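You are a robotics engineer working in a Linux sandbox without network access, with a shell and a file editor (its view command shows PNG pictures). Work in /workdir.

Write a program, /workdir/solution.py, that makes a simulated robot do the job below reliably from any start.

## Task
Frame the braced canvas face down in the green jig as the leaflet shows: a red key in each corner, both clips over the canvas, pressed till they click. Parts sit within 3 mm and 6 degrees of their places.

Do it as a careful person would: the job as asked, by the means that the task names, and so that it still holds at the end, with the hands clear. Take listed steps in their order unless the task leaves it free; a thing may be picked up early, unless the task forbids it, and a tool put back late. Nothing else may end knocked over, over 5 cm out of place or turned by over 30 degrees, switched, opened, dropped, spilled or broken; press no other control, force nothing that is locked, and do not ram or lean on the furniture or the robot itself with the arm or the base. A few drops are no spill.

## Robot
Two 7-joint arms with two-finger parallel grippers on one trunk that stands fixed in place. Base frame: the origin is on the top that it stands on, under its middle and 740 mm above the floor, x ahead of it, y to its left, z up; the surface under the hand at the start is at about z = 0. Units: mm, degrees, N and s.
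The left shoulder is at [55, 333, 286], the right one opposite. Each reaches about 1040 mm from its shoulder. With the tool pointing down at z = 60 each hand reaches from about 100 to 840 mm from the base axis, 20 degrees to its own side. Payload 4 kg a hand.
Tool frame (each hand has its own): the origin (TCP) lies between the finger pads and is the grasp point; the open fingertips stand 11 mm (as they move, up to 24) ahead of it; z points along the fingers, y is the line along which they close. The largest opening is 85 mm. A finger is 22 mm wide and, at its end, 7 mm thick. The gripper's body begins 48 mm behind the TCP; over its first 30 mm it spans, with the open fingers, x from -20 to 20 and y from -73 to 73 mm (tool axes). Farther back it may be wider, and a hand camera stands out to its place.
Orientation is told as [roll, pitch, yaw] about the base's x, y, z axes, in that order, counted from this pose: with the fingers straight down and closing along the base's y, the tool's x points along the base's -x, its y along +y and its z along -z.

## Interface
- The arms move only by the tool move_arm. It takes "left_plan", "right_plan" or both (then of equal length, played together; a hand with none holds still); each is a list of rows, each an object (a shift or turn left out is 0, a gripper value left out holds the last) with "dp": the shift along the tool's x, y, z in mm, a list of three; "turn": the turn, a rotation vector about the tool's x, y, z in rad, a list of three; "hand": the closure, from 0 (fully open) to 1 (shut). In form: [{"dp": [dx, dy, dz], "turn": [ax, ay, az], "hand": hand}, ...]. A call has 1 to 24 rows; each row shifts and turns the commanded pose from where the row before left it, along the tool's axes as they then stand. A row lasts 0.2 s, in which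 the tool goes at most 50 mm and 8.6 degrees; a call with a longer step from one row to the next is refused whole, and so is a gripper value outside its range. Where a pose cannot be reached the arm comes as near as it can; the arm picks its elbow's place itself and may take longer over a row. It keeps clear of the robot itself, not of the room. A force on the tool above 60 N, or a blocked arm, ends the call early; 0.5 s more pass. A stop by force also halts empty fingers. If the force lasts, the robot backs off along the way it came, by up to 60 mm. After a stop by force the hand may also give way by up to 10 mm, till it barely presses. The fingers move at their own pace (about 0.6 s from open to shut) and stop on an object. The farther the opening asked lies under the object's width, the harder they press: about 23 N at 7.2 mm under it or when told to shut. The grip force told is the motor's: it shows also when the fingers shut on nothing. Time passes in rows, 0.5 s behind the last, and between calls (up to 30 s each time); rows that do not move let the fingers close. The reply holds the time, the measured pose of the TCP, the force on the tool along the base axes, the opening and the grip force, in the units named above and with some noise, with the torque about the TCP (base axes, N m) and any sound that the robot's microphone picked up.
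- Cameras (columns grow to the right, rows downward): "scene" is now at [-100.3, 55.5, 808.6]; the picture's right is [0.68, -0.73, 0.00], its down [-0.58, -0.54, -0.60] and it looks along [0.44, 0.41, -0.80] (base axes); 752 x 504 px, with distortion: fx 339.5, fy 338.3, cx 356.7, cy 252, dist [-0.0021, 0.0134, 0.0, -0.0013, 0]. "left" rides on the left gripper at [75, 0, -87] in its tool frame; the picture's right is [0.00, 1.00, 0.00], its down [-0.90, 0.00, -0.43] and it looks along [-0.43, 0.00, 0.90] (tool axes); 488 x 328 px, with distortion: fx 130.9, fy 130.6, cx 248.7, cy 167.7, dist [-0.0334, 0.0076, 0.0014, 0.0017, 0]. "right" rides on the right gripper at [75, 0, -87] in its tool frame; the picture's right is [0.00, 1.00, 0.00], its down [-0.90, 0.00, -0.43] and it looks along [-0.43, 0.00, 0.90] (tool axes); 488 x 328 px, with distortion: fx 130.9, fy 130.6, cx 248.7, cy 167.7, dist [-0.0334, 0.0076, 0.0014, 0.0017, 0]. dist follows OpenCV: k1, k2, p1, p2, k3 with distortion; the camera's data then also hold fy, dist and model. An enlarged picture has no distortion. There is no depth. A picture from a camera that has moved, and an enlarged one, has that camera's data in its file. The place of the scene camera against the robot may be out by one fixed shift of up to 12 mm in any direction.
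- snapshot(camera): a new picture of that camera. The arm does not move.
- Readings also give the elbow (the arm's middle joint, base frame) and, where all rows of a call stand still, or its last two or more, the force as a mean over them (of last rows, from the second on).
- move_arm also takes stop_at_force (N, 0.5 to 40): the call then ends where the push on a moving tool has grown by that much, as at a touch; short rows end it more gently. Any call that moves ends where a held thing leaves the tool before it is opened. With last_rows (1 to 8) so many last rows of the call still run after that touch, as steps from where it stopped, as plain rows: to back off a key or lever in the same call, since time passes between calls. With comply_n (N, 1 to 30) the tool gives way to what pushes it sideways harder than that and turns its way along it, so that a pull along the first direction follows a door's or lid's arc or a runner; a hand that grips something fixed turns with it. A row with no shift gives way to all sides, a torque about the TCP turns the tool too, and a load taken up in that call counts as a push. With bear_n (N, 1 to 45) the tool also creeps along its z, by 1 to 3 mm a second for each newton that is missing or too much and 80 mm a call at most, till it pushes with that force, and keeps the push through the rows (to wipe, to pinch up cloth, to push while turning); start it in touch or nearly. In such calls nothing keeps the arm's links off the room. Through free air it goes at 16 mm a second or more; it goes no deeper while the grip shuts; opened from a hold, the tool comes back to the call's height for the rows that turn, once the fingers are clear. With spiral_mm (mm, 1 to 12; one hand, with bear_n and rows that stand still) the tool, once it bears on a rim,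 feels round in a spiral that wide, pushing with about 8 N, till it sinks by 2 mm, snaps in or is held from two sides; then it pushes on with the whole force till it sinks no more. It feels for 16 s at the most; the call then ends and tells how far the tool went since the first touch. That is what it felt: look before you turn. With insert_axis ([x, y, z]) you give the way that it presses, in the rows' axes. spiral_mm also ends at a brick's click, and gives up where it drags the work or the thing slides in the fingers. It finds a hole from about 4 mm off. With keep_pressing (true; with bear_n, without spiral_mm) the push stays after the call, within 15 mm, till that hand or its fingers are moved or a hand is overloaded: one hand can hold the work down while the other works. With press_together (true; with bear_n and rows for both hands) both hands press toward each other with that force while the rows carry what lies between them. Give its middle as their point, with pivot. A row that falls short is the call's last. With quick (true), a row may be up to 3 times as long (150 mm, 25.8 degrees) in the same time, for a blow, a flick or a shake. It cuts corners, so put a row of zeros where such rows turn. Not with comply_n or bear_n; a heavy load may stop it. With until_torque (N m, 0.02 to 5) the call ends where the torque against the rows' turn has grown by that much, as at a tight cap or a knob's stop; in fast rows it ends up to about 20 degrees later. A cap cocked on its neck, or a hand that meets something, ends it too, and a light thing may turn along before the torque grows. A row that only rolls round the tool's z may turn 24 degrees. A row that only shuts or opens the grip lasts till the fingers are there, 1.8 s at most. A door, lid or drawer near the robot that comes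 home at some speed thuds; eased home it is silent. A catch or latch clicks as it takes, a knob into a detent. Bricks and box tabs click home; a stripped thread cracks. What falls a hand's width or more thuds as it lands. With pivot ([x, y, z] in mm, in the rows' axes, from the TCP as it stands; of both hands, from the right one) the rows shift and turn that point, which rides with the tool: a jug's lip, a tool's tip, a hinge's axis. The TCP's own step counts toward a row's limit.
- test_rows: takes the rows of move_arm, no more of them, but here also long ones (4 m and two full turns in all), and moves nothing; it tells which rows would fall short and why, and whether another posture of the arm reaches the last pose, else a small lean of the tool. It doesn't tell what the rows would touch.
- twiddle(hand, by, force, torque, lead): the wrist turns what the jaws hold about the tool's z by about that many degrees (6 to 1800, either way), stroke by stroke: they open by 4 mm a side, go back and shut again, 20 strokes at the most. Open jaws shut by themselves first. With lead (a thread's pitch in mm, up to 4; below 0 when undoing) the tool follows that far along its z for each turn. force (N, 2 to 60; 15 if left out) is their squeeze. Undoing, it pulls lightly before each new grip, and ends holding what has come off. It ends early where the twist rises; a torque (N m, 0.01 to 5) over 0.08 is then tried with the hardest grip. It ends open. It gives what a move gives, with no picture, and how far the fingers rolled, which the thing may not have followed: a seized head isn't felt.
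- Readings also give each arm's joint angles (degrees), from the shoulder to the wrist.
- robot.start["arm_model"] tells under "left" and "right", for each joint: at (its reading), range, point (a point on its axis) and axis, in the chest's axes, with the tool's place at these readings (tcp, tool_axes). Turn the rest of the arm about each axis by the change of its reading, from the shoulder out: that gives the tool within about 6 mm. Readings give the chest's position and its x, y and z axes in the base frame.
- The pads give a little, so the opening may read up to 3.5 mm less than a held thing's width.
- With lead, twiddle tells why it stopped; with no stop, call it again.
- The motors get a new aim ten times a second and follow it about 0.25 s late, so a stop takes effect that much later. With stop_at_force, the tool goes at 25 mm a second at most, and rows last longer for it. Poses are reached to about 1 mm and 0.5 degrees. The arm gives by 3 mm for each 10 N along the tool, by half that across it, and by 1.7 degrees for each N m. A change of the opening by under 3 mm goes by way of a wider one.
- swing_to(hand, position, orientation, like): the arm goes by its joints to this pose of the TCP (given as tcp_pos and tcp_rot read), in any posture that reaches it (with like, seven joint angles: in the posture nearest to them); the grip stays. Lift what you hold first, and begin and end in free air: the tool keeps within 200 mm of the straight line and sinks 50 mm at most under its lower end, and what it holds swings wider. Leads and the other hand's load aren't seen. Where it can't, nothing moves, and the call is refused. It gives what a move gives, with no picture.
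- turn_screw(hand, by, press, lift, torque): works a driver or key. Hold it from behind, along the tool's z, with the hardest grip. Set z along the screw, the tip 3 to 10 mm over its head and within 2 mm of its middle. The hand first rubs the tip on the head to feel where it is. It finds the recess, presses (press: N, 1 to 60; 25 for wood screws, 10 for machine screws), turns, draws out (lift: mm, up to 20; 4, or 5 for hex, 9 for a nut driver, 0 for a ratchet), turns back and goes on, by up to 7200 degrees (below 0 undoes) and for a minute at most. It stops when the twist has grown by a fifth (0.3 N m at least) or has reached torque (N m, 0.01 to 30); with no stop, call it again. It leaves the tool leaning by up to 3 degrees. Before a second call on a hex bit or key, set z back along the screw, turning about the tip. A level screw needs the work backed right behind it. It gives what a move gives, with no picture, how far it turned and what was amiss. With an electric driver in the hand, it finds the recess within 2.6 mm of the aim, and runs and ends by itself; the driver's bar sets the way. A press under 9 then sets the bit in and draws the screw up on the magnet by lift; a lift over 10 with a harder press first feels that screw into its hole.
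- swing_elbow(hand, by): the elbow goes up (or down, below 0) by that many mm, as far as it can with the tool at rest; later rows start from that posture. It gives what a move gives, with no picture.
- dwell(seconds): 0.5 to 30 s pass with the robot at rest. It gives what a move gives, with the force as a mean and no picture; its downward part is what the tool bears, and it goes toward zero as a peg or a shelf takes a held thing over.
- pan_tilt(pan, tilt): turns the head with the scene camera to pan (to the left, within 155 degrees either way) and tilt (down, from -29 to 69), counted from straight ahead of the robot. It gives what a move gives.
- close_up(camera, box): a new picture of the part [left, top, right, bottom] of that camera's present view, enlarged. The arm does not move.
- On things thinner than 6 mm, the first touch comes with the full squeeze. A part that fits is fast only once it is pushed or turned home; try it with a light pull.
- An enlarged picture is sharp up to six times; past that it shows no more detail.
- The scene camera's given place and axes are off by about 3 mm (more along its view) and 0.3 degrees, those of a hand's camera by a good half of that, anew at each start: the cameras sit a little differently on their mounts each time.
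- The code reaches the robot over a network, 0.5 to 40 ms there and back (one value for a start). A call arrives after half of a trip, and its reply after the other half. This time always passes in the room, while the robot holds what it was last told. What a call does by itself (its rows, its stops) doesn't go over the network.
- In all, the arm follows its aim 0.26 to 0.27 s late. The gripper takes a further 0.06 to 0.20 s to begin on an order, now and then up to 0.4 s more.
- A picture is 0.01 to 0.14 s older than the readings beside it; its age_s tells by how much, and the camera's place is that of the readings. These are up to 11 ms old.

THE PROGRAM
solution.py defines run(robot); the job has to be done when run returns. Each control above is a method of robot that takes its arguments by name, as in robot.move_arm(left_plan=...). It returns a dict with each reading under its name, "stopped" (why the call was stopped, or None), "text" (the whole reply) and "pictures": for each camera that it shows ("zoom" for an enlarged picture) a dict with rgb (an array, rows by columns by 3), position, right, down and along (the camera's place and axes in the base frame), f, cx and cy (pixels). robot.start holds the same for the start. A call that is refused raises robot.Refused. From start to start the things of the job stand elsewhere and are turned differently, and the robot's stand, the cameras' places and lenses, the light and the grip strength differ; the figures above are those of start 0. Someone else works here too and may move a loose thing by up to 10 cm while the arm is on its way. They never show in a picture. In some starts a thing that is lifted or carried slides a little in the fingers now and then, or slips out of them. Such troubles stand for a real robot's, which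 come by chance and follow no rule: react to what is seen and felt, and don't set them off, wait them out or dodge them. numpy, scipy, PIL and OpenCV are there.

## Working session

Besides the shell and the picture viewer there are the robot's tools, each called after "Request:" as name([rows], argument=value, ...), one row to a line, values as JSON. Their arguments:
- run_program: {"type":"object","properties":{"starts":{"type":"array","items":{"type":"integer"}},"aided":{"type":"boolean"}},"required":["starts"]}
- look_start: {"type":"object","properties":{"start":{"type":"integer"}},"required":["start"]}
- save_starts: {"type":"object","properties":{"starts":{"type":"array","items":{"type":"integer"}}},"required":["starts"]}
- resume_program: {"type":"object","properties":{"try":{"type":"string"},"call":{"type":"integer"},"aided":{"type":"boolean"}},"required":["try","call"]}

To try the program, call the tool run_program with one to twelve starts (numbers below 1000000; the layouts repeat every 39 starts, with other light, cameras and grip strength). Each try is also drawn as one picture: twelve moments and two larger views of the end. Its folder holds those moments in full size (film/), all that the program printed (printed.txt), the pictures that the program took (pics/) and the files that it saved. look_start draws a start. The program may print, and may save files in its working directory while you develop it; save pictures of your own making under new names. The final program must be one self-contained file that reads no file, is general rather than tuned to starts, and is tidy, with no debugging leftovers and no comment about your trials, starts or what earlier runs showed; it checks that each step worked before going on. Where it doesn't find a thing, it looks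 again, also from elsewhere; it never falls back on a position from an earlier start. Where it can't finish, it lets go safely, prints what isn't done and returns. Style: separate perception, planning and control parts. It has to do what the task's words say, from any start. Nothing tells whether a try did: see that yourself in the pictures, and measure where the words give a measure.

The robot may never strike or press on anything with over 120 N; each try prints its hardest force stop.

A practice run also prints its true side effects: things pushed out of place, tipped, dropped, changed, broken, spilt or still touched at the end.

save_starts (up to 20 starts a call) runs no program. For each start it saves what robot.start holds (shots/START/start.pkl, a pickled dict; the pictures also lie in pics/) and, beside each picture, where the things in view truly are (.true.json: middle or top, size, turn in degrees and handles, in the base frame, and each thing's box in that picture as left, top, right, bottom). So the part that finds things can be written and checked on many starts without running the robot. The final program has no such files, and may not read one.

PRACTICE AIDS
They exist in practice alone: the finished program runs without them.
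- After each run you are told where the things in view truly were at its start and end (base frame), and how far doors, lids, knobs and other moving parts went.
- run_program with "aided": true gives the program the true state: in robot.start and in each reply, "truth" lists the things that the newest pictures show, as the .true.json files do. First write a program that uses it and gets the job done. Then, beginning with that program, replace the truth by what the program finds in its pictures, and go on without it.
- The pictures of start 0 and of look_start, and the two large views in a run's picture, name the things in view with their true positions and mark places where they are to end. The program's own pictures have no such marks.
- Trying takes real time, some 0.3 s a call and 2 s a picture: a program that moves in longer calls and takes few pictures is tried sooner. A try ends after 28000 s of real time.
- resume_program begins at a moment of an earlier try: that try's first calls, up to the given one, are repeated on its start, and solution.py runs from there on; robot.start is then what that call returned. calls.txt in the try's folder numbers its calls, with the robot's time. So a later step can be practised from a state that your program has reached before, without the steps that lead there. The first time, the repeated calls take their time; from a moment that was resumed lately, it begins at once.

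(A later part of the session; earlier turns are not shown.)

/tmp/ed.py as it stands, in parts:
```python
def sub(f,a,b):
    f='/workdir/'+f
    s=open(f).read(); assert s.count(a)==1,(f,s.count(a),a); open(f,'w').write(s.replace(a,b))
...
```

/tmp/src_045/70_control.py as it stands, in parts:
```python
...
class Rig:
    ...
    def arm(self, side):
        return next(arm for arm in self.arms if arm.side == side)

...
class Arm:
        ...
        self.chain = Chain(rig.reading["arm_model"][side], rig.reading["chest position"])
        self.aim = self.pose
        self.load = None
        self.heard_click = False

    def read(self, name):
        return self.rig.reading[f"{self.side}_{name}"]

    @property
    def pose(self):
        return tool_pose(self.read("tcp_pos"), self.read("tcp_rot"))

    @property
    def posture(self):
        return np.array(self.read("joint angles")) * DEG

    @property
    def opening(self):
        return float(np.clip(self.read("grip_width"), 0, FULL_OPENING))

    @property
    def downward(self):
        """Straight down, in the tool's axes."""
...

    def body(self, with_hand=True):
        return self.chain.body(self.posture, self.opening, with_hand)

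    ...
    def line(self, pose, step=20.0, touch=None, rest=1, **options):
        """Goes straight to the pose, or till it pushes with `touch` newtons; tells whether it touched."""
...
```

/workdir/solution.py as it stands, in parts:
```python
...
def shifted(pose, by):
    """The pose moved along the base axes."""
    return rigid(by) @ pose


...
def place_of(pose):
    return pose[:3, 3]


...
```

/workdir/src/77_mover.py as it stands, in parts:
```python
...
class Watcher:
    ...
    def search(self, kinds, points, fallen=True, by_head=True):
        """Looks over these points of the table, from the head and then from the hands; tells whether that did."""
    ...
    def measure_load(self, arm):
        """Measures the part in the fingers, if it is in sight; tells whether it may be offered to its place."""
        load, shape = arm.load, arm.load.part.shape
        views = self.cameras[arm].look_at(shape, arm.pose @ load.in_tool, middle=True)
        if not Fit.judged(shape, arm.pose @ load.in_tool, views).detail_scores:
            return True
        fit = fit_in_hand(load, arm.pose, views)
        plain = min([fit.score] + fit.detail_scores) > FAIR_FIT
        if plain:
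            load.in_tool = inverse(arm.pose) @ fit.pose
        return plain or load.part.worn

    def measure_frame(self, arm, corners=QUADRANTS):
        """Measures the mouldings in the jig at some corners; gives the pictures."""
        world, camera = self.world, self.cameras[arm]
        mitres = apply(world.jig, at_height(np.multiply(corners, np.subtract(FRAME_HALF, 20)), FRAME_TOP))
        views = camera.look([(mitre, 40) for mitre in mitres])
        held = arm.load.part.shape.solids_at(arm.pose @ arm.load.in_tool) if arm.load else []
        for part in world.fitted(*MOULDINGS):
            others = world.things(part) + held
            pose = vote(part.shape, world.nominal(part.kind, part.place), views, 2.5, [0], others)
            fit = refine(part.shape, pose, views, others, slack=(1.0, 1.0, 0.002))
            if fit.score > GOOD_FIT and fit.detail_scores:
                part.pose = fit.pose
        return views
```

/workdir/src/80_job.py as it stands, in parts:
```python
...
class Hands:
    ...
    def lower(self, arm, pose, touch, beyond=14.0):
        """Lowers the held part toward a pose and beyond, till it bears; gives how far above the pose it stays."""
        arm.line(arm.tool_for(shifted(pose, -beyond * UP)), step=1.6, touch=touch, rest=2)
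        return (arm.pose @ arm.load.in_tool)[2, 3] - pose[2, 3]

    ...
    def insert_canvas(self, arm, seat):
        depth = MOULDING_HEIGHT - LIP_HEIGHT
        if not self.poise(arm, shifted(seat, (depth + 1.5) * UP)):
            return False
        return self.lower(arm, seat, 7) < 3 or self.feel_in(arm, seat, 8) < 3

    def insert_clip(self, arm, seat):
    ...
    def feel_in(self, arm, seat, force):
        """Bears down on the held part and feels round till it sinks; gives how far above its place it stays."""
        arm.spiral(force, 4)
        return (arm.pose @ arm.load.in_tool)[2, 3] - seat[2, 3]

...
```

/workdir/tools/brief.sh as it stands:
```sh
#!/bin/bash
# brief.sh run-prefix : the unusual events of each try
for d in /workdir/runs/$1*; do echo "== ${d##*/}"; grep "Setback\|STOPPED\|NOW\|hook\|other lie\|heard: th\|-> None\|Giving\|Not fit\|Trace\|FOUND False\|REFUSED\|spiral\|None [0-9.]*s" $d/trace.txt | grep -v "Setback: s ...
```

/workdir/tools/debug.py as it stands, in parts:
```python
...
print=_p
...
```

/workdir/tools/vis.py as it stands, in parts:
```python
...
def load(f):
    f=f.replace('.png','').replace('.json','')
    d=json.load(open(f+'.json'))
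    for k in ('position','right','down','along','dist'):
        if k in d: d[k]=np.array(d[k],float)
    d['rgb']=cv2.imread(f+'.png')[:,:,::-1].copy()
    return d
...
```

```bash
cd /workdir; tools/brief.sh 049; grep -h "inhand clip \|FITTED clip" runs/049_*/trace.txt | cut -c1-90 | awk '{print}' | paste - - - | cut -c1-230 | head -40
```

```text
== 049_start331
[ 250|182] PLAN key right (191 398 0|-23.4) -> None (362 115 0|-0.1) lean -24 gc 4.5
[ 312|216] PLAN key right (279 59 0|32.6) -> None (362 115 0|44.9) lean 36 gc 8.2
== 049_start338
[  96| 78] PLAN long m left (206 571 0|-2.1) -> None (399 100 0|-180.0) lean 12 gc 3.0
[ 374|252] STOPPED move_arm stopped in row 1 (left hand): it sank and bears again, or is held from two sides[array([219.9, 296.6,  60.6])]
[ 374|252]   spiral time: 373 | left_tcp_pos: [219.9, 296.6, 60.6] | left_tcp_rot: [-0.7, -24.3, -133.5] | left_contact_force: [-1.1, 1.8, -0.5] | lef
== 049_start341
[ 295|212] PLAN key left (114 282 0|-7.6) -> None (159 282 0|-7.6) lean 60 gc 5.0
[ 319|219] PLAN key left (113 281 0|-6.2) -> None (131 240 0|-6.2) lean 60 gc 5.0
== 049_start351
[ 106| 72] PLAN long m left (497 827 0|-118.2) -> None (479 104 0|90.1) lean 0 gc 0.0
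[ 360|235] PLAN key left (522 614 0|-78.1) -> None (399 103 0|-89.9) lean 12 gc 3.2
[ 372|242] Setback: the fingers closed to 0 mm at a key
[ 374|243] PLAN key left (522 614 0|-77.9) -> None (359 103 0|-89.9) lean -12 gc 3.2
[ 385|246] Setback: a key is not where it was seen
[ 385|249] PLAN key left (598 651 0|-86.8) -> None (399 103 0|-89.9) lean -12 gc 3.2
[ 473|305] STOPPED swing_to stopped (left hand): the held thing left the tool [array([328.5, 352.6, 103.1])]
[ 488|322] STOPPED swing_to stopped (left hand): the held thing left the tool [array([314.3, 379.1, 105. ])]
[ 527|358] STOPPED swing_to stopped (left hand): the held thing left the tool [array([190.1, 660.2, 105.3])]
== 049_start352
== 049_start353
[ 342|253] Setback: the fingers closed to 0 mm at a clip
[ 346|256] Setback: a clip is not where it was seen
[ 371|276] PLAN clip left (480 584 0|-168.7) -> None (359 -4 0|90.1) lean 0 gc 1.2
== 049_start354
[ 144|112] PLAN short m left (379 -171 0|-177.9) -> None (83 -139 0|90.0) lean 0 gc 5.0
[ 272|199] Setback: the fingers closed to 0 mm at a key
[ 276|202] Setback: a key is not where it was seen
[ 334|239] PLAN key left (59 405 0|47.2) -> None (133 436 0|47.2) lean 60 gc 5.0
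[ 370|247] PLAN key left (59 405 0|48.4) -> None (133 436 0|48.4) lean 60 gc 5.0
[ 418|260] REFUSED swing_to was refused: it found no way there; nothing moved
[ 418|261] REFUSED swing_to was refused: it found no way there; nothing moved
[ 419|262] REFUSED swing_to was refused: it found no way there; nothing moved
[ 419|262] Setback: swing_to was refused: it found no way there; nothing moved
[ 419|262] REFUSED swing_to was refused: it found no way there; nothing moved
[ 424|263] REFUSED swing_to was refused: it found no way there; nothing moved
[ 428|264] REFUSED swing_to was refused: it found no way there; nothing moved
[ 428|264] Setback: swing_to was refused: it found no way there; nothing moved
[ 522|335] PLAN clip left (130 351 0|-153.7) -> None (123 -139 0|180.0) lean -36 gc 8.2
[ 532|339] PLAN clip left (129 351 0|-154.6) -> None (123 -139 0|135.0) lean -36 gc 8.5
== 049_start355
[ 241|179] STOPPED swing_to stopped (left hand): the held thing left the tool [array([335. ,  83.2, 108.5])]
[ 305|221] PLAN key right (460 75 0|-134.5) -> None (237 11 0|-135.0) lean -24 gc 6.0
== 049_start356
[ 116| 89] PLAN long m left (364 483 0|-0.2) -> None (38 119 0|135.0) lean 12 gc 0.7
== 049_start357
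[ 313|207] STOPPED move_arm stopped in row 1 (left hand): it sank and bears again, or is held from two sides[array([159.7, 462.3,  59.9])]
[ 313|207]   spiral time: 312 | left_tcp_pos: [159.7, 462.3, 59.9] | left_tcp_rot: [0.0, 36.3, 135.2] | left_contact_force: [0.6, -0.2, 0.7] | left_me
[ 325|215] PLAN key left (62 701 0|-21.9) -> None (354 50 0|-89.8) lean 0 gc 0.0
[ 344|223] STOPPED swing_to stopped (left hand): the held thing left the tool [array([315.1, 339.5, 102.3])]
[ 376|249] PLAN key1 left (237 608 0|-34.8) -> None (-5 208 20|180 t72) lean -12 gc 0.7
[ 396|257] REFUSED swing_to was refused: it found no way there; nothing moved
[ 397|258] REFUSED swing_to was refused: it found no way there; nothing moved
[ 400|259] REFUSED swing_to was refused: it found no way there; nothing moved
[ 400|259] Setback: swing_to was refused: it found no way there; nothing moved
[ 413|265] PLAN key1 left (352 690 0|-89.8) -> None (314 89 20|-135 t72) lean -12 gc 0.7
[ 588|369] STOPPED move_arm stopped in row 1 (left hand): it sank and bears again, or is held from two sides[array([174.8, 353.9,  64.9])]
[ 588|369]   spiral time: 588 | left_tcp_pos: [174.8, 353.9, 64.9] | left_tcp_rot: [0.2, -36.1, -150.0] | left_contact_force: [0.7, 0.1, 1.5] | left_m
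== 049_start358
== 049_start359
[  90| 63] STOPPED move_arm stopped in row 6 (right hand): the held thing left the tool [array([299.9, 101.9, 106.5])]
[ 332|217] PLAN key right (318 55 0|-5.2) -> None (362 91 0|0.1) lean -12 gc 5.2
[ 420|274] STOPPED move_arm stopped in row 1 (right hand): it sank and bears again, or is held from two sides[array([ 298. , -101.3,   47.9])]
[ 420|274]   spiral time: 419 | left_tcp_pos: [390.3, 299.7, 609.0] | left_tcp_rot: [-0.1, 26.0, 175.0] | left_contact_force: [0.5, -1.2, 1.4] | left_
[ 436|288] Setback: the fingers closed to 0 mm at a clip
[ 440|291] Setback: a clip is not where it was seen
[ 435|291]   inhand clip 0.72:0.72 (-0.1 -0.0 0.3|0.1 0.1 2.3) [111]	[ 438|295]   inhand clip 0.71:0.71 (-0.2 -0.1 0.2|-0.0 0.1 -0.8) [113]	[ 444|299] FITTED clip 1 (-0.8 0.0 0.0|3.4) 114
[ 465|309]   inhand clip 0.74:0.74 (1.1 -0.1 -0.2|-0.1 -0.1 0.3) [116]	[ 469|315]   inhand clip 0.73:0.73 (-0.1 -0.0 -0.1|0.0 0.1 -0.3) [119]	[ 474|319] FITTED clip 0 (0.3 -0.7 0.0|0.8) 120
[ 477|330] FITTED clip 1 (-1.2 0.3 0.0|1.2) 130	[ 477|331] FITTED clip 0 (0.5 -0.9 0.0|0.1) 131	[ 435|299]   inhand clip 0.82:0.82 (-0.2 -0.1 -0.9|-0.0 0.1 10.6) [127]
[ 440|305]   inhand clip 0.78:0.78 (0.2 0.1 0.1|0.0 -0.0 -0.1) [130]	[ 445|309] FITTED clip 1 (-0.3 -0.4 0.0|0.0) 131	[ 468|319]   inhand clip 0.77:0.77 (0.4 0.1 -0.3|0.2 -0.1 0.9) [133]
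[ 472|324]   inhand clip 0.73:0.73 (0.3 0.0 -0.3|-0.0 -0.1 -0.1) [136]	[ 478|328] FITTED clip 0 (0.9 -0.1 0.0|0.5) 137	[ 484|340] FITTED clip 1 (-0.5 -0.8 0.0|-1.3) 147
[ 484|341] FITTED clip 0 (1.3 0.1 0.0|2.2) 148	[ 434|286]   inhand clip 0.76:0.76 (0.8 -0.1 -0.2|-0.0 -0.0 2.2) [116]	[ 438|291]   inhand clip 0.73:0.73 (0.1 0.1 -0.3|0.0 0.0 0.2) [119]
[ 443|295] FITTED clip 0 (-0.2 -0.9 0.0|-0.1) 120	[ 468|306]   inhand clip 0.75:0.75 (-0.2 -0.4 -0.8|-0.0 0.0 0.8) [122]	[ 472|310]   inhand clip 0.74:0.74 (0.1 0.3 -0.1|0.1 0.0 0.3) [124]
[ 477|314] FITTED clip 1 (0.6 -1.0 0.0|-0.7) 125	[ 487|328] FITTED clip 0 (-0.3 -0.3 0.0|0.9) 136	[ 487|329] FITTED clip 1 (0.4 -1.5 0.0|-1.9) 137
[ 562|376]   inhand clip 0.80:0.80 (0.2 0.1 -0.1|-0.0 0.0 1.8) [157]	[ 566|381]   inhand clip 0.74:0.74 (0.3 -0.1 -0.1|0.0 0.0 -0.3) [160]	[ 571|385] FITTED clip 1 (-0.1 -0.5 0.0|0.4) 161
[ 595|395]   inhand clip 0.77:0.77 (-0.4 0.3 0.4|0.2 0.0 0.8) [163]	[ 599|400]   inhand clip 0.76:0.76 (-0.1 -0.3 -0.1|-0.3 0.1 -0.5) [166]	[ 605|404] FITTED clip 0 (-1.0 -0.0 0.0|0.0) 167
[ 615|417] FITTED clip 1 (-1.1 -0.1 0.0|-1.4) 177	[ 615|418] FITTED clip 0 (-0.4 -0.6 0.0|1.5) 178	[ 378|264]   inhand clip 0.74:0.74 (0.3 0.4 -0.6|-0.1 -0.1 -1.0) [108]
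[ 382|268]   inhand clip 0.75:0.75 (-0.2 -0.0 0.2|-0.1 0.0 0.0) [110]	[ 388|272] FITTED clip 1 (-0.4 -0.6 0.0|0.3) 111	[ 416|282]   inhand clip 0.76:0.76 (0.5 0.1 -0.4|-0.0 0.1 1.3) [113]
[ 420|287]   inhand clip 0.76:0.76 (0.1 0.2 -0.2|0.1 0.1 -0.3) [116]	[ 425|291] FITTED clip 0 (0.5 0.2 0.0|-0.1) 117	[ 428|302] FITTED clip 1 (-0.4 -0.7 0.0|0.5) 127
[ 428|303] FITTED clip 0 (0.0 0.4 0.0|0.3) 128	[ 362|267]   inhand clip 0.75:0.75 (0.4 -0.2 -0.9|-0.0 -0.0 0.5) [107]	[ 366|272]   inhand clip 0.73:0.73 (-0.3 0.1 0.4|0.0 0.1 -0.1) [110]
[ 371|276] FITTED clip 1 (0.5 -0.6 0.0|0.1) 111	[ 395|288]   inhand clip 0.67:0.67 (-0.1 0.1 -0.0|-0.0 -0.0 -0.8) [113]	[ 443|314]   inhand clip 0.81:0.81 (0.3 0.3 -0.4|0.0 -0.1 0.2) [123]
[ 447|319]   inhand clip 0.75:0.75 (0.3 -0.3 -0.2|-0.1 0.0 0.6) [126]	[ 453|323] FITTED clip 0 (0.1 -0.4 0.0|0.1) 127	[ 460|333] FITTED clip 1 (0.4 -0.9 0.0|-0.8) 135
[ 460|334] FITTED clip 0 (-0.3 -0.9 0.0|0.7) 136	[ 513|326]   inhand clip 0.75:0.75 (-0.3 -0.1 -0.4|-0.0 0.1 0.8) [123]	[ 516|331]   inhand clip 0.73:0.73 (0.2 -0.2 0.0|-0.0 -0.0 0.1) [126]
[ 522|335] FITTED clip 0 (-0.4 -0.5 0.0|-0.6) 127	[ 553|348]   inhand clip 0.69:0.69 (-0.4 0.1 -0.7|-1.0 -0.0 -1.3) [130]	[ 582|361]   inhand clip 0.82:0.82 (0.2 -0.1 -0.1|-0.0 0.0 1.3) [132]
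[ 586|367]   inhand clip 0.75:0.75 (0.3 0.2 -0.0|0.1 -0.0 0.2) [135]	[ 592|371] FITTED clip 1 (0.1 0.2 0.0|0.2) 136	[ 598|383] FITTED clip 0 (-0.5 -0.1 0.0|0.2) 146
[ 598|384] FITTED clip 1 (-0.1 -0.3 0.0|-1.4) 147	[ 418|297]   inhand clip 0.74:0.74 (0.1 -0.0 -0.2|-0.1 0.1 1.6) [120]	[ 422|302]   inhand clip 0.74:0.74 (0.0 -0.2 -0.3|-0.1 0.0 -0.3) [123]
[ 428|306] FITTED clip 1 (0.4 -0.3 0.0|0.2) 124	[ 455|316]   inhand clip 0.76:0.76 (0.2 0.1 -0.0|0.2 -0.0 0.6) [126]	[ 458|321]   inhand clip 0.74:0.74 (0.5 -0.3 -0.2|-0.1 -0.2 0.0) [129]
[ 464|325] FITTED clip 0 (-1.0 -0.5 0.0|-0.6) 130	[ 480|339] FITTED clip 1 (1.0 -0.3 0.0|0.5) 141	[ 480|340] FITTED clip 0 (-1.5 -0.7 0.0|-1.0) 142
[ 440|312]   inhand clip 0.78:0.78 (0.4 -0.2 0.1|0.0 -0.1 -0.3) [135]	[ 445|318]   inhand clip 0.68:0.68 (0.2 -0.1 0.1|-0.0 -0.0 -0.1) [138]	[ 451|322] FITTED clip 1 (1.5 -0.8 0.0|0.1) 139
[ 472|331]   inhand clip 0.73:0.73 (0.3 -0.3 0.1|-0.1 0.1 -0.2) [141]	[ 476|336]   inhand clip 0.72:0.72 (-0.0 -0.2 -0.3|0.2 0.1 0.3) [144]	[ 482|340] FITTED clip 0 (-0.3 -0.7 0.0|-0.4) 145
[ 488|352] FITTED clip 1 (2.3 -0.4 0.0|0.8) 155	[ 488|353] FITTED clip 0 (-0.7 -0.1 0.0|-2.0) 156	[ 544|342]   inhand clip 0.72:0.72 (0.4 -0.1 -0.5|-0.0 -0.0 0.7) [144]
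[ 548|348]   inhand clip 0.73:0.73 (0.1 -0.1 0.0|-0.0 0.0 -0.3) [147]	[ 554|352] FITTED clip 1 (-0.1 -0.0 0.0|0.5) 148	[ 578|362]   inhand clip 0.75:0.75 (0.5 0.1 -1.3|-0.0 -0.4 0.1) [150]
[ 582|367]   inhand clip 0.72:0.72 (0.1 -0.1 -0.4|-0.1 0.1 0.1) [153]	[ 591|372] FITTED clip 0 (-0.2 0.6 0.0|-0.5) 154	[ 597|384] FITTED clip 1 (0.3 -0.1 0.0|-1.4) 164
[ 597|385] FITTED clip 0 (0.1 0.1 0.0|1.6) 165	[ 360|264]   inhand clip 0.73:0.73 (0.8 -0.1 -0.3|0.2 -0.0 1.0) [106]	[ 363|268]   inhand clip 0.74:0.74 (-0.1 0.3 -0.4|0.2 -0.0 0.0) [108]
[ 368|272] FITTED clip 0 (-0.4 -0.5 0.0|0.5) 109	[ 392|281]   inhand clip 0.71:0.71 (0.4 0.2 -0.9|-0.0 0.0 0.9) [111]	[ 397|287]   inhand clip 0.68:0.68 (0.2 -0.1 -0.0|0.0 0.0 -0.4) [114]
[ 402|291] FITTED clip 1 (-0.2 -0.3 0.0|0.4) 115	[ 405|302] FITTED clip 0 (-0.4 -0.9 0.0|-0.7) 125	[ 405|303] FITTED clip 1 (0.0 -0.1 0.0|0.4) 126
[ 459|302]   inhand clip 0.77:0.77 (0.0 0.4 -0.5|-0.0 0.1 2.2) [121]	[ 463|308]   inhand clip 0.73:0.73 (0.0 -0.1 0.3|-0.1 0.1 -0.4) [124]	[ 469|312] FITTED clip 0 (0.6 -1.4 0.0|0.2) 125
[ 490|321]   inhand clip 0.73:0.73 (1.0 -0.2 0.4|0.4 -0.0 -1.7) [127]	[ 495|327]   inhand clip 0.68:0.68 (0.2 0.0 0.1|0.1 0.0 -0.0) [130]	[ 500|331] FITTED clip 1 (-0.2 0.9 0.0|-0.4) 131
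[ 503|342] FITTED clip 0 (0.7 -1.7 0.0|0.3) 141	[ 503|343] FITTED clip 1 (-0.1 1.2 0.0|-0.3) 142	
```

```bash
cd /workdir; awk '{t=substr($0,2,4)+0; if (t>=395 && t<=450) print}' runs/049_start354/trace.txt | cut -c1-400; awk '{t=substr($0,2,4)+0; if (t>=374 && t<=420) print}' runs/049_start357/trace.txt | cut -c1-400; grep "FITTED" runs/049_start359/trace.txt | tail -8
```

```text
[ 400|254]   dragged to (133.3 436.3 0.0|48.4)
[ 400|254] PLAN key right (133.3 436.3 0.0|48.4) -> 3 (212.7 -106.8 18.5|135.0) lean -24 gc 2.0 open 40 cost 5.4 0.1s
[ 416|259]   rec key OK (129.2 433.7 0.0|47.0) d (-4.6 1.4 0.0|-1.3) 0.84:0.84  [100]
[ 416|259] PLAN key right (129.2 433.7 0.0|47.0) -> 3 (212.7 -106.8 18.5|135.0) lean -24 gc 2.5 open 31 cost 4.6 0.1s
[ 418|260] REFUSED swing_to was refused: it found no way there; nothing moved
[ 418|260]   from [array([-20.5,  -8.1,   2.9,  62.1,   1.2,  99.9,  -1. ]), array([  76. ,   68. ,    1.3,   31.9,  -24. ,   70.1, -111. ])] {'hand': array('right', dtype='<U5'), 'position': array([133.3, 429.9, 106.1]), 'orientation': array([ -0., -24., 137.]), 'like': array([  76.1,   66.6,   -0. ,   35.1,  -22.6,   67.7, -112.4])}
[ 418|261] REFUSED swing_to was refused: it found no way there; nothing moved
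[ 418|261]   from [array([-20.5,  -8.1,   2.9,  62.1,   1.2,  99.9,  -1. ]), array([  75.5,   68.1,    1.4,   32.3,  -24.1,   69.6, -110.9])] {'hand': array('right', dtype='<U5'), 'position': array([133.3, 429.9, 106.1]), 'orientation': array([ -0., -24., 137.]), 'like': array([  76.1,   66.6,   -0. ,   35.1,  -22.6,   67.7, -112.4])}
[ 419|262] REFUSED swing_to was refused: it found no way there; nothing moved
[ 419|262]   from [array([-20.5,  -8.1,   2.9,  62.1,   1.2,  99.9,  -1. ]), array([  75.7,   67.8,    1.4,   32.8,  -24.1,   69.4, -111.1])] {'hand': array('right', dtype='<U5'), 'position': array([133.3, 429.9, 106.1]), 'orientation': array([ -0., -24., 137.]), 'like': array([  76.1,   66.6,   -0. ,   35.1,  -22.6,   67.7, -112.4])}
[ 419|262] Setback: swing_to was refused: it found no way there; nothing moved
[ 419|262] PLAN key right (129.2 433.7 0.0|47.0) -> 3 (212.7 -106.8 18.5|135.0) lean 24 gc 2.5 open 31 cost 6.3 0.1s
[ 419|262] REFUSED swing_to was refused: it found no way there; nothing moved
[ 419|262]   from [array([-20.5,  -8.1,   2.9,  62.1,   1.2,  99.9,  -1. ]), array([  75.7,   67.8,    1.4,   32.8,  -24.1,   69.4, -111.1])] {'hand': array('right', dtype='<U5'), 'position': array([133.3, 429.9, 106.1]), 'orientation': array([  0.,  24., -43.]), 'like': array([ 72.3,  67.5, -15. ,  34.7,  -7.5,  66.4,  62.6])}
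[ 424|263] REFUSED swing_to was refused: it found no way there; nothing moved
[ 424|263]   from [array([-20.5,  -8.1,   2.9,  62.1,   1.2,  99.9,  -1. ]), array([ 73.6,  68. ,  -8.2,  33.2, -14.4,  68.3, -28.4])] {'hand': array('right', dtype='<U5'), 'position': array([133.3, 429.9, 106.1]), 'orientation': array([  0.,  24., -43.]), 'like': array([ 72.3,  67.5, -15. ,  34.7,  -7.5,  66.4,  62.6])}
[ 428|264] REFUSED swing_to was refused: it found no way there; nothing moved
[ 428|264]   from [array([-20.5,  -8.1,   2.9,  62.1,   1.2,  99.9,  -1. ]), array([ 72.3,  67.9, -14.8,  34.1,  -7.5,  66.9,  30.8])] {'hand': array('right', dtype='<U5'), 'position': array([133.3, 429.9, 106.1]), 'orientation': array([  0.,  24., -43.]), 'like': array([ 72.3,  67.5, -15. ,  34.7,  -7.5,  66.4,  62.6])}
[ 428|264] Setback: swing_to was refused: it found no way there; nothing moved
[ 428|264] PLAN key right (129.2 433.7 0.0|47.0) -> 3 (212.7 -106.8 18.5|135.0) lean 36 gc 3.7 open 40 cost 6.2 0.1s
[ 432|267]   rec key OK (129.6 433.7 0.0|46.9) d (0.2 -0.3 0.0|-0.1) 0.83:0.83  [101]
[ 437|270]   grip 22.1 F 36 err [ 0.2  0.  -0. ]
[ 444|274]   inhand key 0.85:0.85 (-0.3 -0.0 -0.4|-0.0 0.1 0.0) [102]
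[ 444|275]   frame (-0.4 -0.2 0.0|-0.0) (-0.1 0.1 0.0|-0.0) (-0.5 -0.2 0.0|0.0) (-1.0 -0.4 0.0|-0.0) [103]
[ 450|278]   lower left 0.1 part-seat (-0.0 -0.1 0.1|-0.0 -0.2 0.2) F [ 0.  -0.2  0.7]
[ 376|246] see [183.9 464.3   0. ] 138 left 114
[ 376|249]   rec key1 OK (237.4 608.3 0.0|-34.8) d (-0.2 0.3 0.0|0.8) 0.88:0.88  [116]
[ 376|249] FOUND True 11 cpu 5
[ 376|249] PLAN key1 left (237.4 608.3 0.0|-34.8) -> None (-5.7 208.9 20.7|180.0 t72) lean -12 gc 0.7 open 40 cost 2.8 2.3s
[ 385|252]   rec key1 OK (238.2 608.2 0.0|-34.5) d (0.7 0.4 0.0|0.3) 0.89:0.89  [117]
[ 390|255]   grip 21.8 F 45 err [-0.2  0.1 -1.2]
[ 396|257] REFUSED swing_to was refused: it found no way there; nothing moved
[ 396|257]   from [array([-46.3, -11.2,   1.6, 133. ,   0.2,  58.3, -12.3]), array([ 38.9,  -7.9,  -0.9,  61.8,  -0.1, 100.2,   0.3])] {'hand': array('left', dtype='<U4'), 'position': array([-30.8, 208.9,  90.6]), 'orientation': array([   0.,   60., -180.]), 'like': array([-159.1,   69.1,   61. ,  121.1,  -18.9,   71. , -119.9])}
[ 397|258] REFUSED swing_to was refused: it found no way there; nothing moved
[ 397|258]   from [array([-56.2,  -2.8,  13.3, 127.3,  -4.1,  66.5, -19.1]), array([ 38.9,  -7.9,  -0.9,  61.8,  -0.1, 100.2,   0.3])] {'hand': array('left', dtype='<U4'), 'position': array([-30.8, 208.9,  90.6]), 'orientation': array([   0.,   60., -180.]), 'like': array([-159.1,   69.1,   61. ,  121.1,  -18.9,   71. , -119.9])}
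[ 400|259] REFUSED swing_to was refused: it found no way there; nothing moved
[ 400|259]   from [array([-74.3,  -5.7,  31.6, 132.7,  -7. ,  60.6, -43.4]), array([ 38.9,  -7.9,  -0.9,  61.8,  -0.1, 100.2,   0.3])] {'hand': array('left', dtype='<U4'), 'position': array([-30.8, 208.9,  90.6]), 'orientation': array([   0.,   60., -180.]), 'like': array([-159.1,   69.1,   61. ,  121.1,  -18.9,   71. , -119.9])}
[ 400|259] Setback: swing_to was refused: it found no way there; nothing moved
[ 404|261]   inhand key1 0.80:0.80 (0.1 0.0 0.2|-0.0 0.0 0.1) [118]
[ 410|263]   lower left -0.2 part-seat (-0.3 0.4 -0.2|0.0 0.0 0.3) F [-0.6  0.4  0.1]
[ 413|265] PLAN key1 left (352.9 690.0 0.0|-89.8) -> None (314.6 89.9 20.7|-135.0 t72) lean -12 gc 0.7 open 40 cost 2.8 2.4s
[ 418|268]   rec key1 OK (352.8 689.5 0.0|-89.5) d (0.5 -0.1 0.0|0.4) 0.86:0.86  [119]
[ 500|331] FITTED clip 1 (-0.2 0.9 0.0|-0.4) 131
[ 503|333] FITTED key 1 (-0.4 0.8 0.0|0.0) 132
[ 503|334] FITTED key 2 (-0.4 -0.3 0.0|0.0) 133
[ 503|335] FITTED key 3 (-0.6 -1.0 0.0|180.0) 134
[ 503|336] FITTED key 0 (0.5 -0.1 0.0|180.0) 135
[ 503|341] FITTED canvas 0 (1.8 -2.3 0.0|180.0) 140
[ 503|342] FITTED clip 0 (0.7 -1.7 0.0|0.3) 141
[ 503|343] FITTED clip 1 (-0.1 1.2 0.0|-0.3) 142
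```

```bash
cd /workdir; awk '{t=substr($0,2,4)+0; if (t>=375 && t<=502) print}' runs/049_start359/trace.txt | cut -c1-200 | grep -v "rec.*NO"; python3 - <<'EOF'
import glob,re,numpy as np
V=[]
for f in sorted(glob.glob('/workdir/runs/04[0-9]*/trace.txt'))+sorted(glob.glob('/workdir/runs/03[6-9]*/trace.txt')):
    s=open(f).read()
    c=re.findall(r'FITTED canvas 0 \((\S+) (\S+) ',s); v=re.search(r'worst (\S+) mm',s)
    if len(c)>=2: V.append((np.hypot(*map(float,c[0])),np.hypot(*map(float,c[-1])),float(v.group(1)) if v else -1,f.split('/')[3]))
V.sort(key=lambda v:-v[2]); print(len(V)); [print('%.1f %.1f %.1f %s'%v) for v in V[:10]]
print(np.percentile([v[0] for v in V],[50,90,99]),np.percentile([v[1] for v in V],[50,90,99]))
EOF
```

```text
[ 375|239]   inhand key 0.91:0.91 (0.1 0.1 -0.2|0.2 0.1 -0.1) [95]
[ 375|240]   frame (0.2 -1.0 0.0|-0.0) (0.1 -0.0 0.0|-0.1) (-0.6 -0.8 0.0|0.0) (-0.8 -0.7 0.0|0.0) [96]
[ 381|243]   lower left -0.0 part-seat (0.2 -0.1 -0.0|-0.1 -0.1 0.2) F [ 0.2 -0.2 -0.3]
[ 387|248]   press 0.3 F [-0.1  0.6  1.3]
[ 389|250]   key seen True [97]
[ 389|250] FITTED key 0 (0.5 -0.1 0.0|180.0) 97
[ 391|251] see [ 295.2 -100.3    0. ] 3 right 98
[ 391|255]   frame (-0.1 -0.8 0.0|0.1) (0.5 0.2 0.0|-0.1) (-0.1 -0.2 0.0|0.0) (-1.0 -0.0 0.0|0.0) [98, 99, 100, 101]
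[ 391|255] PLAN canvas right (217.4 -522.8 0.0|-0.7) -> 0 (294.7 -100.1 18.5|90.1) lean -12 gc 0.7 open 36 cost 2.0 0.4s
[ 397|262]   rec canvas OK (218.2 -522.7 -1.0|-0.6) d (0.8 0.1 -1.0|0.1) 0.92:0.89 0.87 0.88 0.89  102..106
[ 403|265]   grip 18.1 F 37 err [ 1.4 -0.3 -0.5]
[ 408|270]   inhand canvas 0.77:0.71 0.77 (-1.0 -0.1 1.1|0.2 0.1 -0.1) [107, 108, 109]
[ 414|273]   lower left 6.5 part-seat (0.2 -0.5 6.5|-0.4 -0.1 -0.1) F [-0.5 -0.1  1.9]
[ 420|274] STOPPED move_arm stopped in row 1 (right hand): it sank and bears again, or is held from two sides; the commanded pose is now t [array([ 298. , -101.3,   47.9])]
[ 420|274]   spiral time: 419.6 | left_tcp_pos: [390.3, 299.7, 609.0] | left_tcp_rot: [-0.1, 26.0, 175.0] | left_contact_force: [0.5, -1.2, 1.4] | left_mean force: [-0.13, -0.04, -0.09] | left_wrist_t
[ 420|274]   lower left -1.4 part-seat (-1.2 3.9 -1.4|4.8 -0.2 -0.0) F [ 0.6 -1.   0.9]
[ 422|281]   rec canvas OK (292.9 -101.3 18.0|90.1) d (-1.2 1.8 -0.5|-0.0) 0.89:0.87 0.84 0.85 0.87  110..114
[ 422|281] FITTED canvas 0 (1.0 -2.3 0.0|180.0) 114
[ 422|281] PLAN clip right (222.9 340.2 0.0|-1.2) -> 0 (215.9 -100.4 34.0|-89.8) lean 0 gc 0.0 open 34 cost 1.4 0.8s
[ 429|284]   rec clip OK (224.4 339.7 0.0|1.2) d (1.6 -0.5 0.0|2.3) 0.66:0.66 alt 0.34 0.32 0.43 0.50 [115]
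[ 436|288] Setback: the fingers closed to 0 mm at a clip
[ 438|289] PLAN clip right (224.4 339.7 0.0|1.2) -> 0 (215.9 -100.4 34.0|-89.8) lean 0 gc 0.0 open 34 cost 1.0 0.7s
[ 440|291] Setback: a clip is not where it was seen
[ 440|294]   rec clip OK (240.8 291.9 0.0|-1.7) d (-0.1 -0.0 0.0|-1.6) 0.72:0.72 alt 0.42 0.40 0.47 0.49 [119]
[ 440|294] PLAN clip right (240.8 291.9 0.0|-1.7) -> 0 (215.9 -100.4 34.0|-89.8) lean 0 gc 0.0 open 34 cost 0.8 0.7s
[ 446|296]   rec clip OK (240.6 292.1 0.0|-1.5) d (-0.2 0.2 0.0|0.2) 0.68:0.68 alt 0.39 0.36 0.42 0.51 [120]
[ 452|299]   grip 16.5 F 37 err [-0.9 -0.3  0.1]
[ 459|302]   inhand clip 0.77:0.77 (0.0 0.4 -0.5|-0.0 0.1 2.2) [121]
[ 459|304]   frame (0.6 -1.1 0.0|-0.1) (0.5 0.2 0.0|-0.1) (-0.5 0.2 0.0|0.1) (-0.6 0.1 0.0|0.0) [122, 123]
[ 463|308]   inhand clip 0.73:0.73 (0.0 -0.1 0.3|-0.1 0.1 -0.4) [124]
[ 466|309]     heard: snap
[ 466|309]   lower left -0.1 part-seat (0.1 0.1 -0.1|0.3 0.2 0.4) F [0.3 0.4 0.7]
[ 469|312]   rec clip OK (215.2 -101.1 34.0|-89.7) d (-0.0 -0.4 0.0|0.3) 0.83:0.83  [125]
[ 469|312] FITTED clip 0 (0.6 -1.4 0.0|0.2) 125
[ 469|312] PLAN clip right (285.9 349.8 0.0|4.4) -> 1 (373.5 -99.6 34.0|90.0) lean 12 gc 0.7 open 34 cost 2.3 0.8s
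[ 476|315]   rec clip OK (287.2 348.9 0.0|5.7) d (1.3 -1.0 0.0|1.3) 0.68:0.68 alt 0.38 0.39 0.49 0.56 [126]
[ 482|318]   grip 16.0 F 37 err [ 0.1  0.4 -0.1]
[ 490|321]   inhand clip 0.73:0.73 (1.0 -0.2 0.4|0.4 -0.0 -1.7) [127]
[ 490|323]   frame (0.6 -1.1 0.0|-0.1) (-0.2 -0.1 0.0|-0.1) (0.1 -0.0 0.0|0.0) (-1.0 -0.4 0.0|0.0) [128, 129]
[ 495|327]   inhand clip 0.68:0.68 (0.2 0.0 0.1|0.1 0.0 -0.0) [130]
[ 498|328]     heard: snap
[ 498|328]   lower left -0.0 part-seat (0.2 1.4 -0.0|0.1 -0.1 0.1) F [0.3 0.1 1.3]
[ 500|331]   rec clip OK (372.8 -100.4 34.0|89.7) d (0.1 1.0 0.0|-0.3) 0.83:0.83  [131]
[ 500|331] FITTED clip 1 (-0.2 0.9 0.0|-0.4) 131
83
2.5 2.9 2.7 049_start359
1.2 0.8 2.2 039_start282
1.9 2.2 2.1 040_start286
2.1 1.6 2.0 041_start298
0.4 1.7 2.0 043_start338
1.0 1.5 2.0 038_start41
1.6 1.6 1.9 041_start316
0.8 1.4 1.9 043_start332
0.8 0.4 1.9 049_start356
1.5 0.9 1.9 039_start280
[0.86023253 1.52380192 2.19092039] [1.         1.84009286 2.44703237]
```

```bash
cd /workdir; python3 - <<'EOF'
exec(open('/tmp/ed.py').read())
f='src/80_job.py'
sub(f,'''        return self.lower(arm, seat, 7) < 3 or self.feel_in(arm, seat, 8) < 3
''','''        if self.lower(arm, seat, 7) < 3:
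            return True
        if self.feel_in(arm, seat, 8) >= 3:
            return False
        pushed = (place_of(arm.held) - place_of(seat)) * (1, 1, 0)      # with the frame, by feeling round
        arm.line(shifted(arm.aim, -0.7 * pushed), step=1.6, touch=6)
        return True
''')
sub('src/70_control.py','''    def body(self, with_hand=True):
        return self.chain''','''    @property
    def held(self):
        """The pose of the part in the fingers."""
        return self.pose @ self.load.in_tool

    def body(self, with_hand=True):
        return self.chain''')
import re
for f in ('src/80_job.py','src/77_mover.py'):
    s=open(f).read()
    s=s.replace('(arm.pose @ arm.load.in_tool)[2, 3]','arm.held[2, 3]').replace('arm.pose @ arm.load.in_tool','arm.held').replace('arm.pose @ load.in_tool','arm.held')
    open(f,'w').write(s)
EOF
grep -n "arm.held" src/*.py; python3 tools/unused.py; awk 'length>120{print FILENAME": "FNR}' src/*.py; diff -r /tmp/src_045 src | grep "^[<>]" | wc -l; sed -n 95,130p src/80_job.py; tools/build.sh final; cp solution.py tools/final_050.py
```

```text
src/77_mover.py:336:        views = self.cameras[arm].look_at(shape, arm.held, middle=True)
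src/77_mover.py:337:        if not Fit.judged(shape, arm.held, views).detail_scores:
src/77_mover.py:350:        held = arm.load.part.shape.solids_at(arm.held) if arm.load else []
src/80_job.py:49:        return arm.held[2, 3] - pose[2, 3]
src/80_job.py:104:        pushed = (place_of(arm.held) - place_of(seat)) * (1, 1, 0)      # with the frame, by feeling round
src/80_job.py:122:            if np.all(np.less(gap_between(arm.held, pose), (1.2, 2 * DEG))):
src/80_job.py:129:        return arm.held[2, 3] - seat[2, 3]
unused ['_']
undefined {'refusal', 'trouble'}
long functions [('identify', 27), ('calibrate', 28), ('search', 27), ('fetch', 28)]
107

    def insert_canvas(self, arm, seat):
        depth = MOULDING_HEIGHT - LIP_HEIGHT
        if not self.poise(arm, shifted(seat, (depth + 1.5) * UP)):
            return False
        if self.lower(arm, seat, 7) < 3:
            return True
        if self.feel_in(arm, seat, 8) >= 3:
            return False
        pushed = (place_of(arm.held) - place_of(seat)) * (1, 1, 0)      # with the frame, by feeling round
        arm.line(shifted(arm.aim, -0.7 * pushed), step=1.6, touch=6)
        return True

    def insert_clip(self, arm, seat):
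        """Once a clip has clicked it is in, whatever else has happened."""
        arm.heard_click = False
        with suppress(Blocked):
            if self.aim_clip(arm, shifted(seat, (PIN_HEIGHT + 1.5) * UP)):
                if self.lower(arm, seat, 12) < 2 or arm.heard_click or self.feel_in(arm, seat, 12) < 2:
                    return True
        return arm.heard_click

    def aim_clip(self, arm, pose):
        """Poises a clip and takes a last look at it: it may turn in the fingers, but not on its pin."""
        for _ in range(3):
            if not (self.poise(arm, pose) and self.watcher.measure_load(arm)):
                return False
            if np.all(np.less(gap_between(arm.held, pose), (1.2, 2 * DEG))):
                break
        return True

    def feel_in(self, arm, seat, force):
        """Bears down on the held part and feels round till it sinks; gives how far above its place it stays."""
        arm.spiral(force, 4)
        return arm.held[2, 3] - seat[2, 3]
```

```bash
cd /workdir; python3 - <<'EOF'
exec(open('/tmp/ed.py').read())
sub('src/80_job.py','''        pushed = (place_of(arm.held) - place_of(seat)) * (1, 1, 0)      # with the frame, by feeling round
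        arm.line(shifted(arm.aim, -0.7 * pushed), step=1.6, touch=6)
''','''        to_middle = (place_of(seat) - place_of(arm.held)) * (1, 1, 0)   # feeling round leaves it in a corner
        arm.line(shifted(arm.aim, to_middle), step=1.6, touch=6)
''')
EOF
tools/build.sh final; cp solution.py tools/final_050.py; wc -l solution.py
```

```text
3077 solution.py
```

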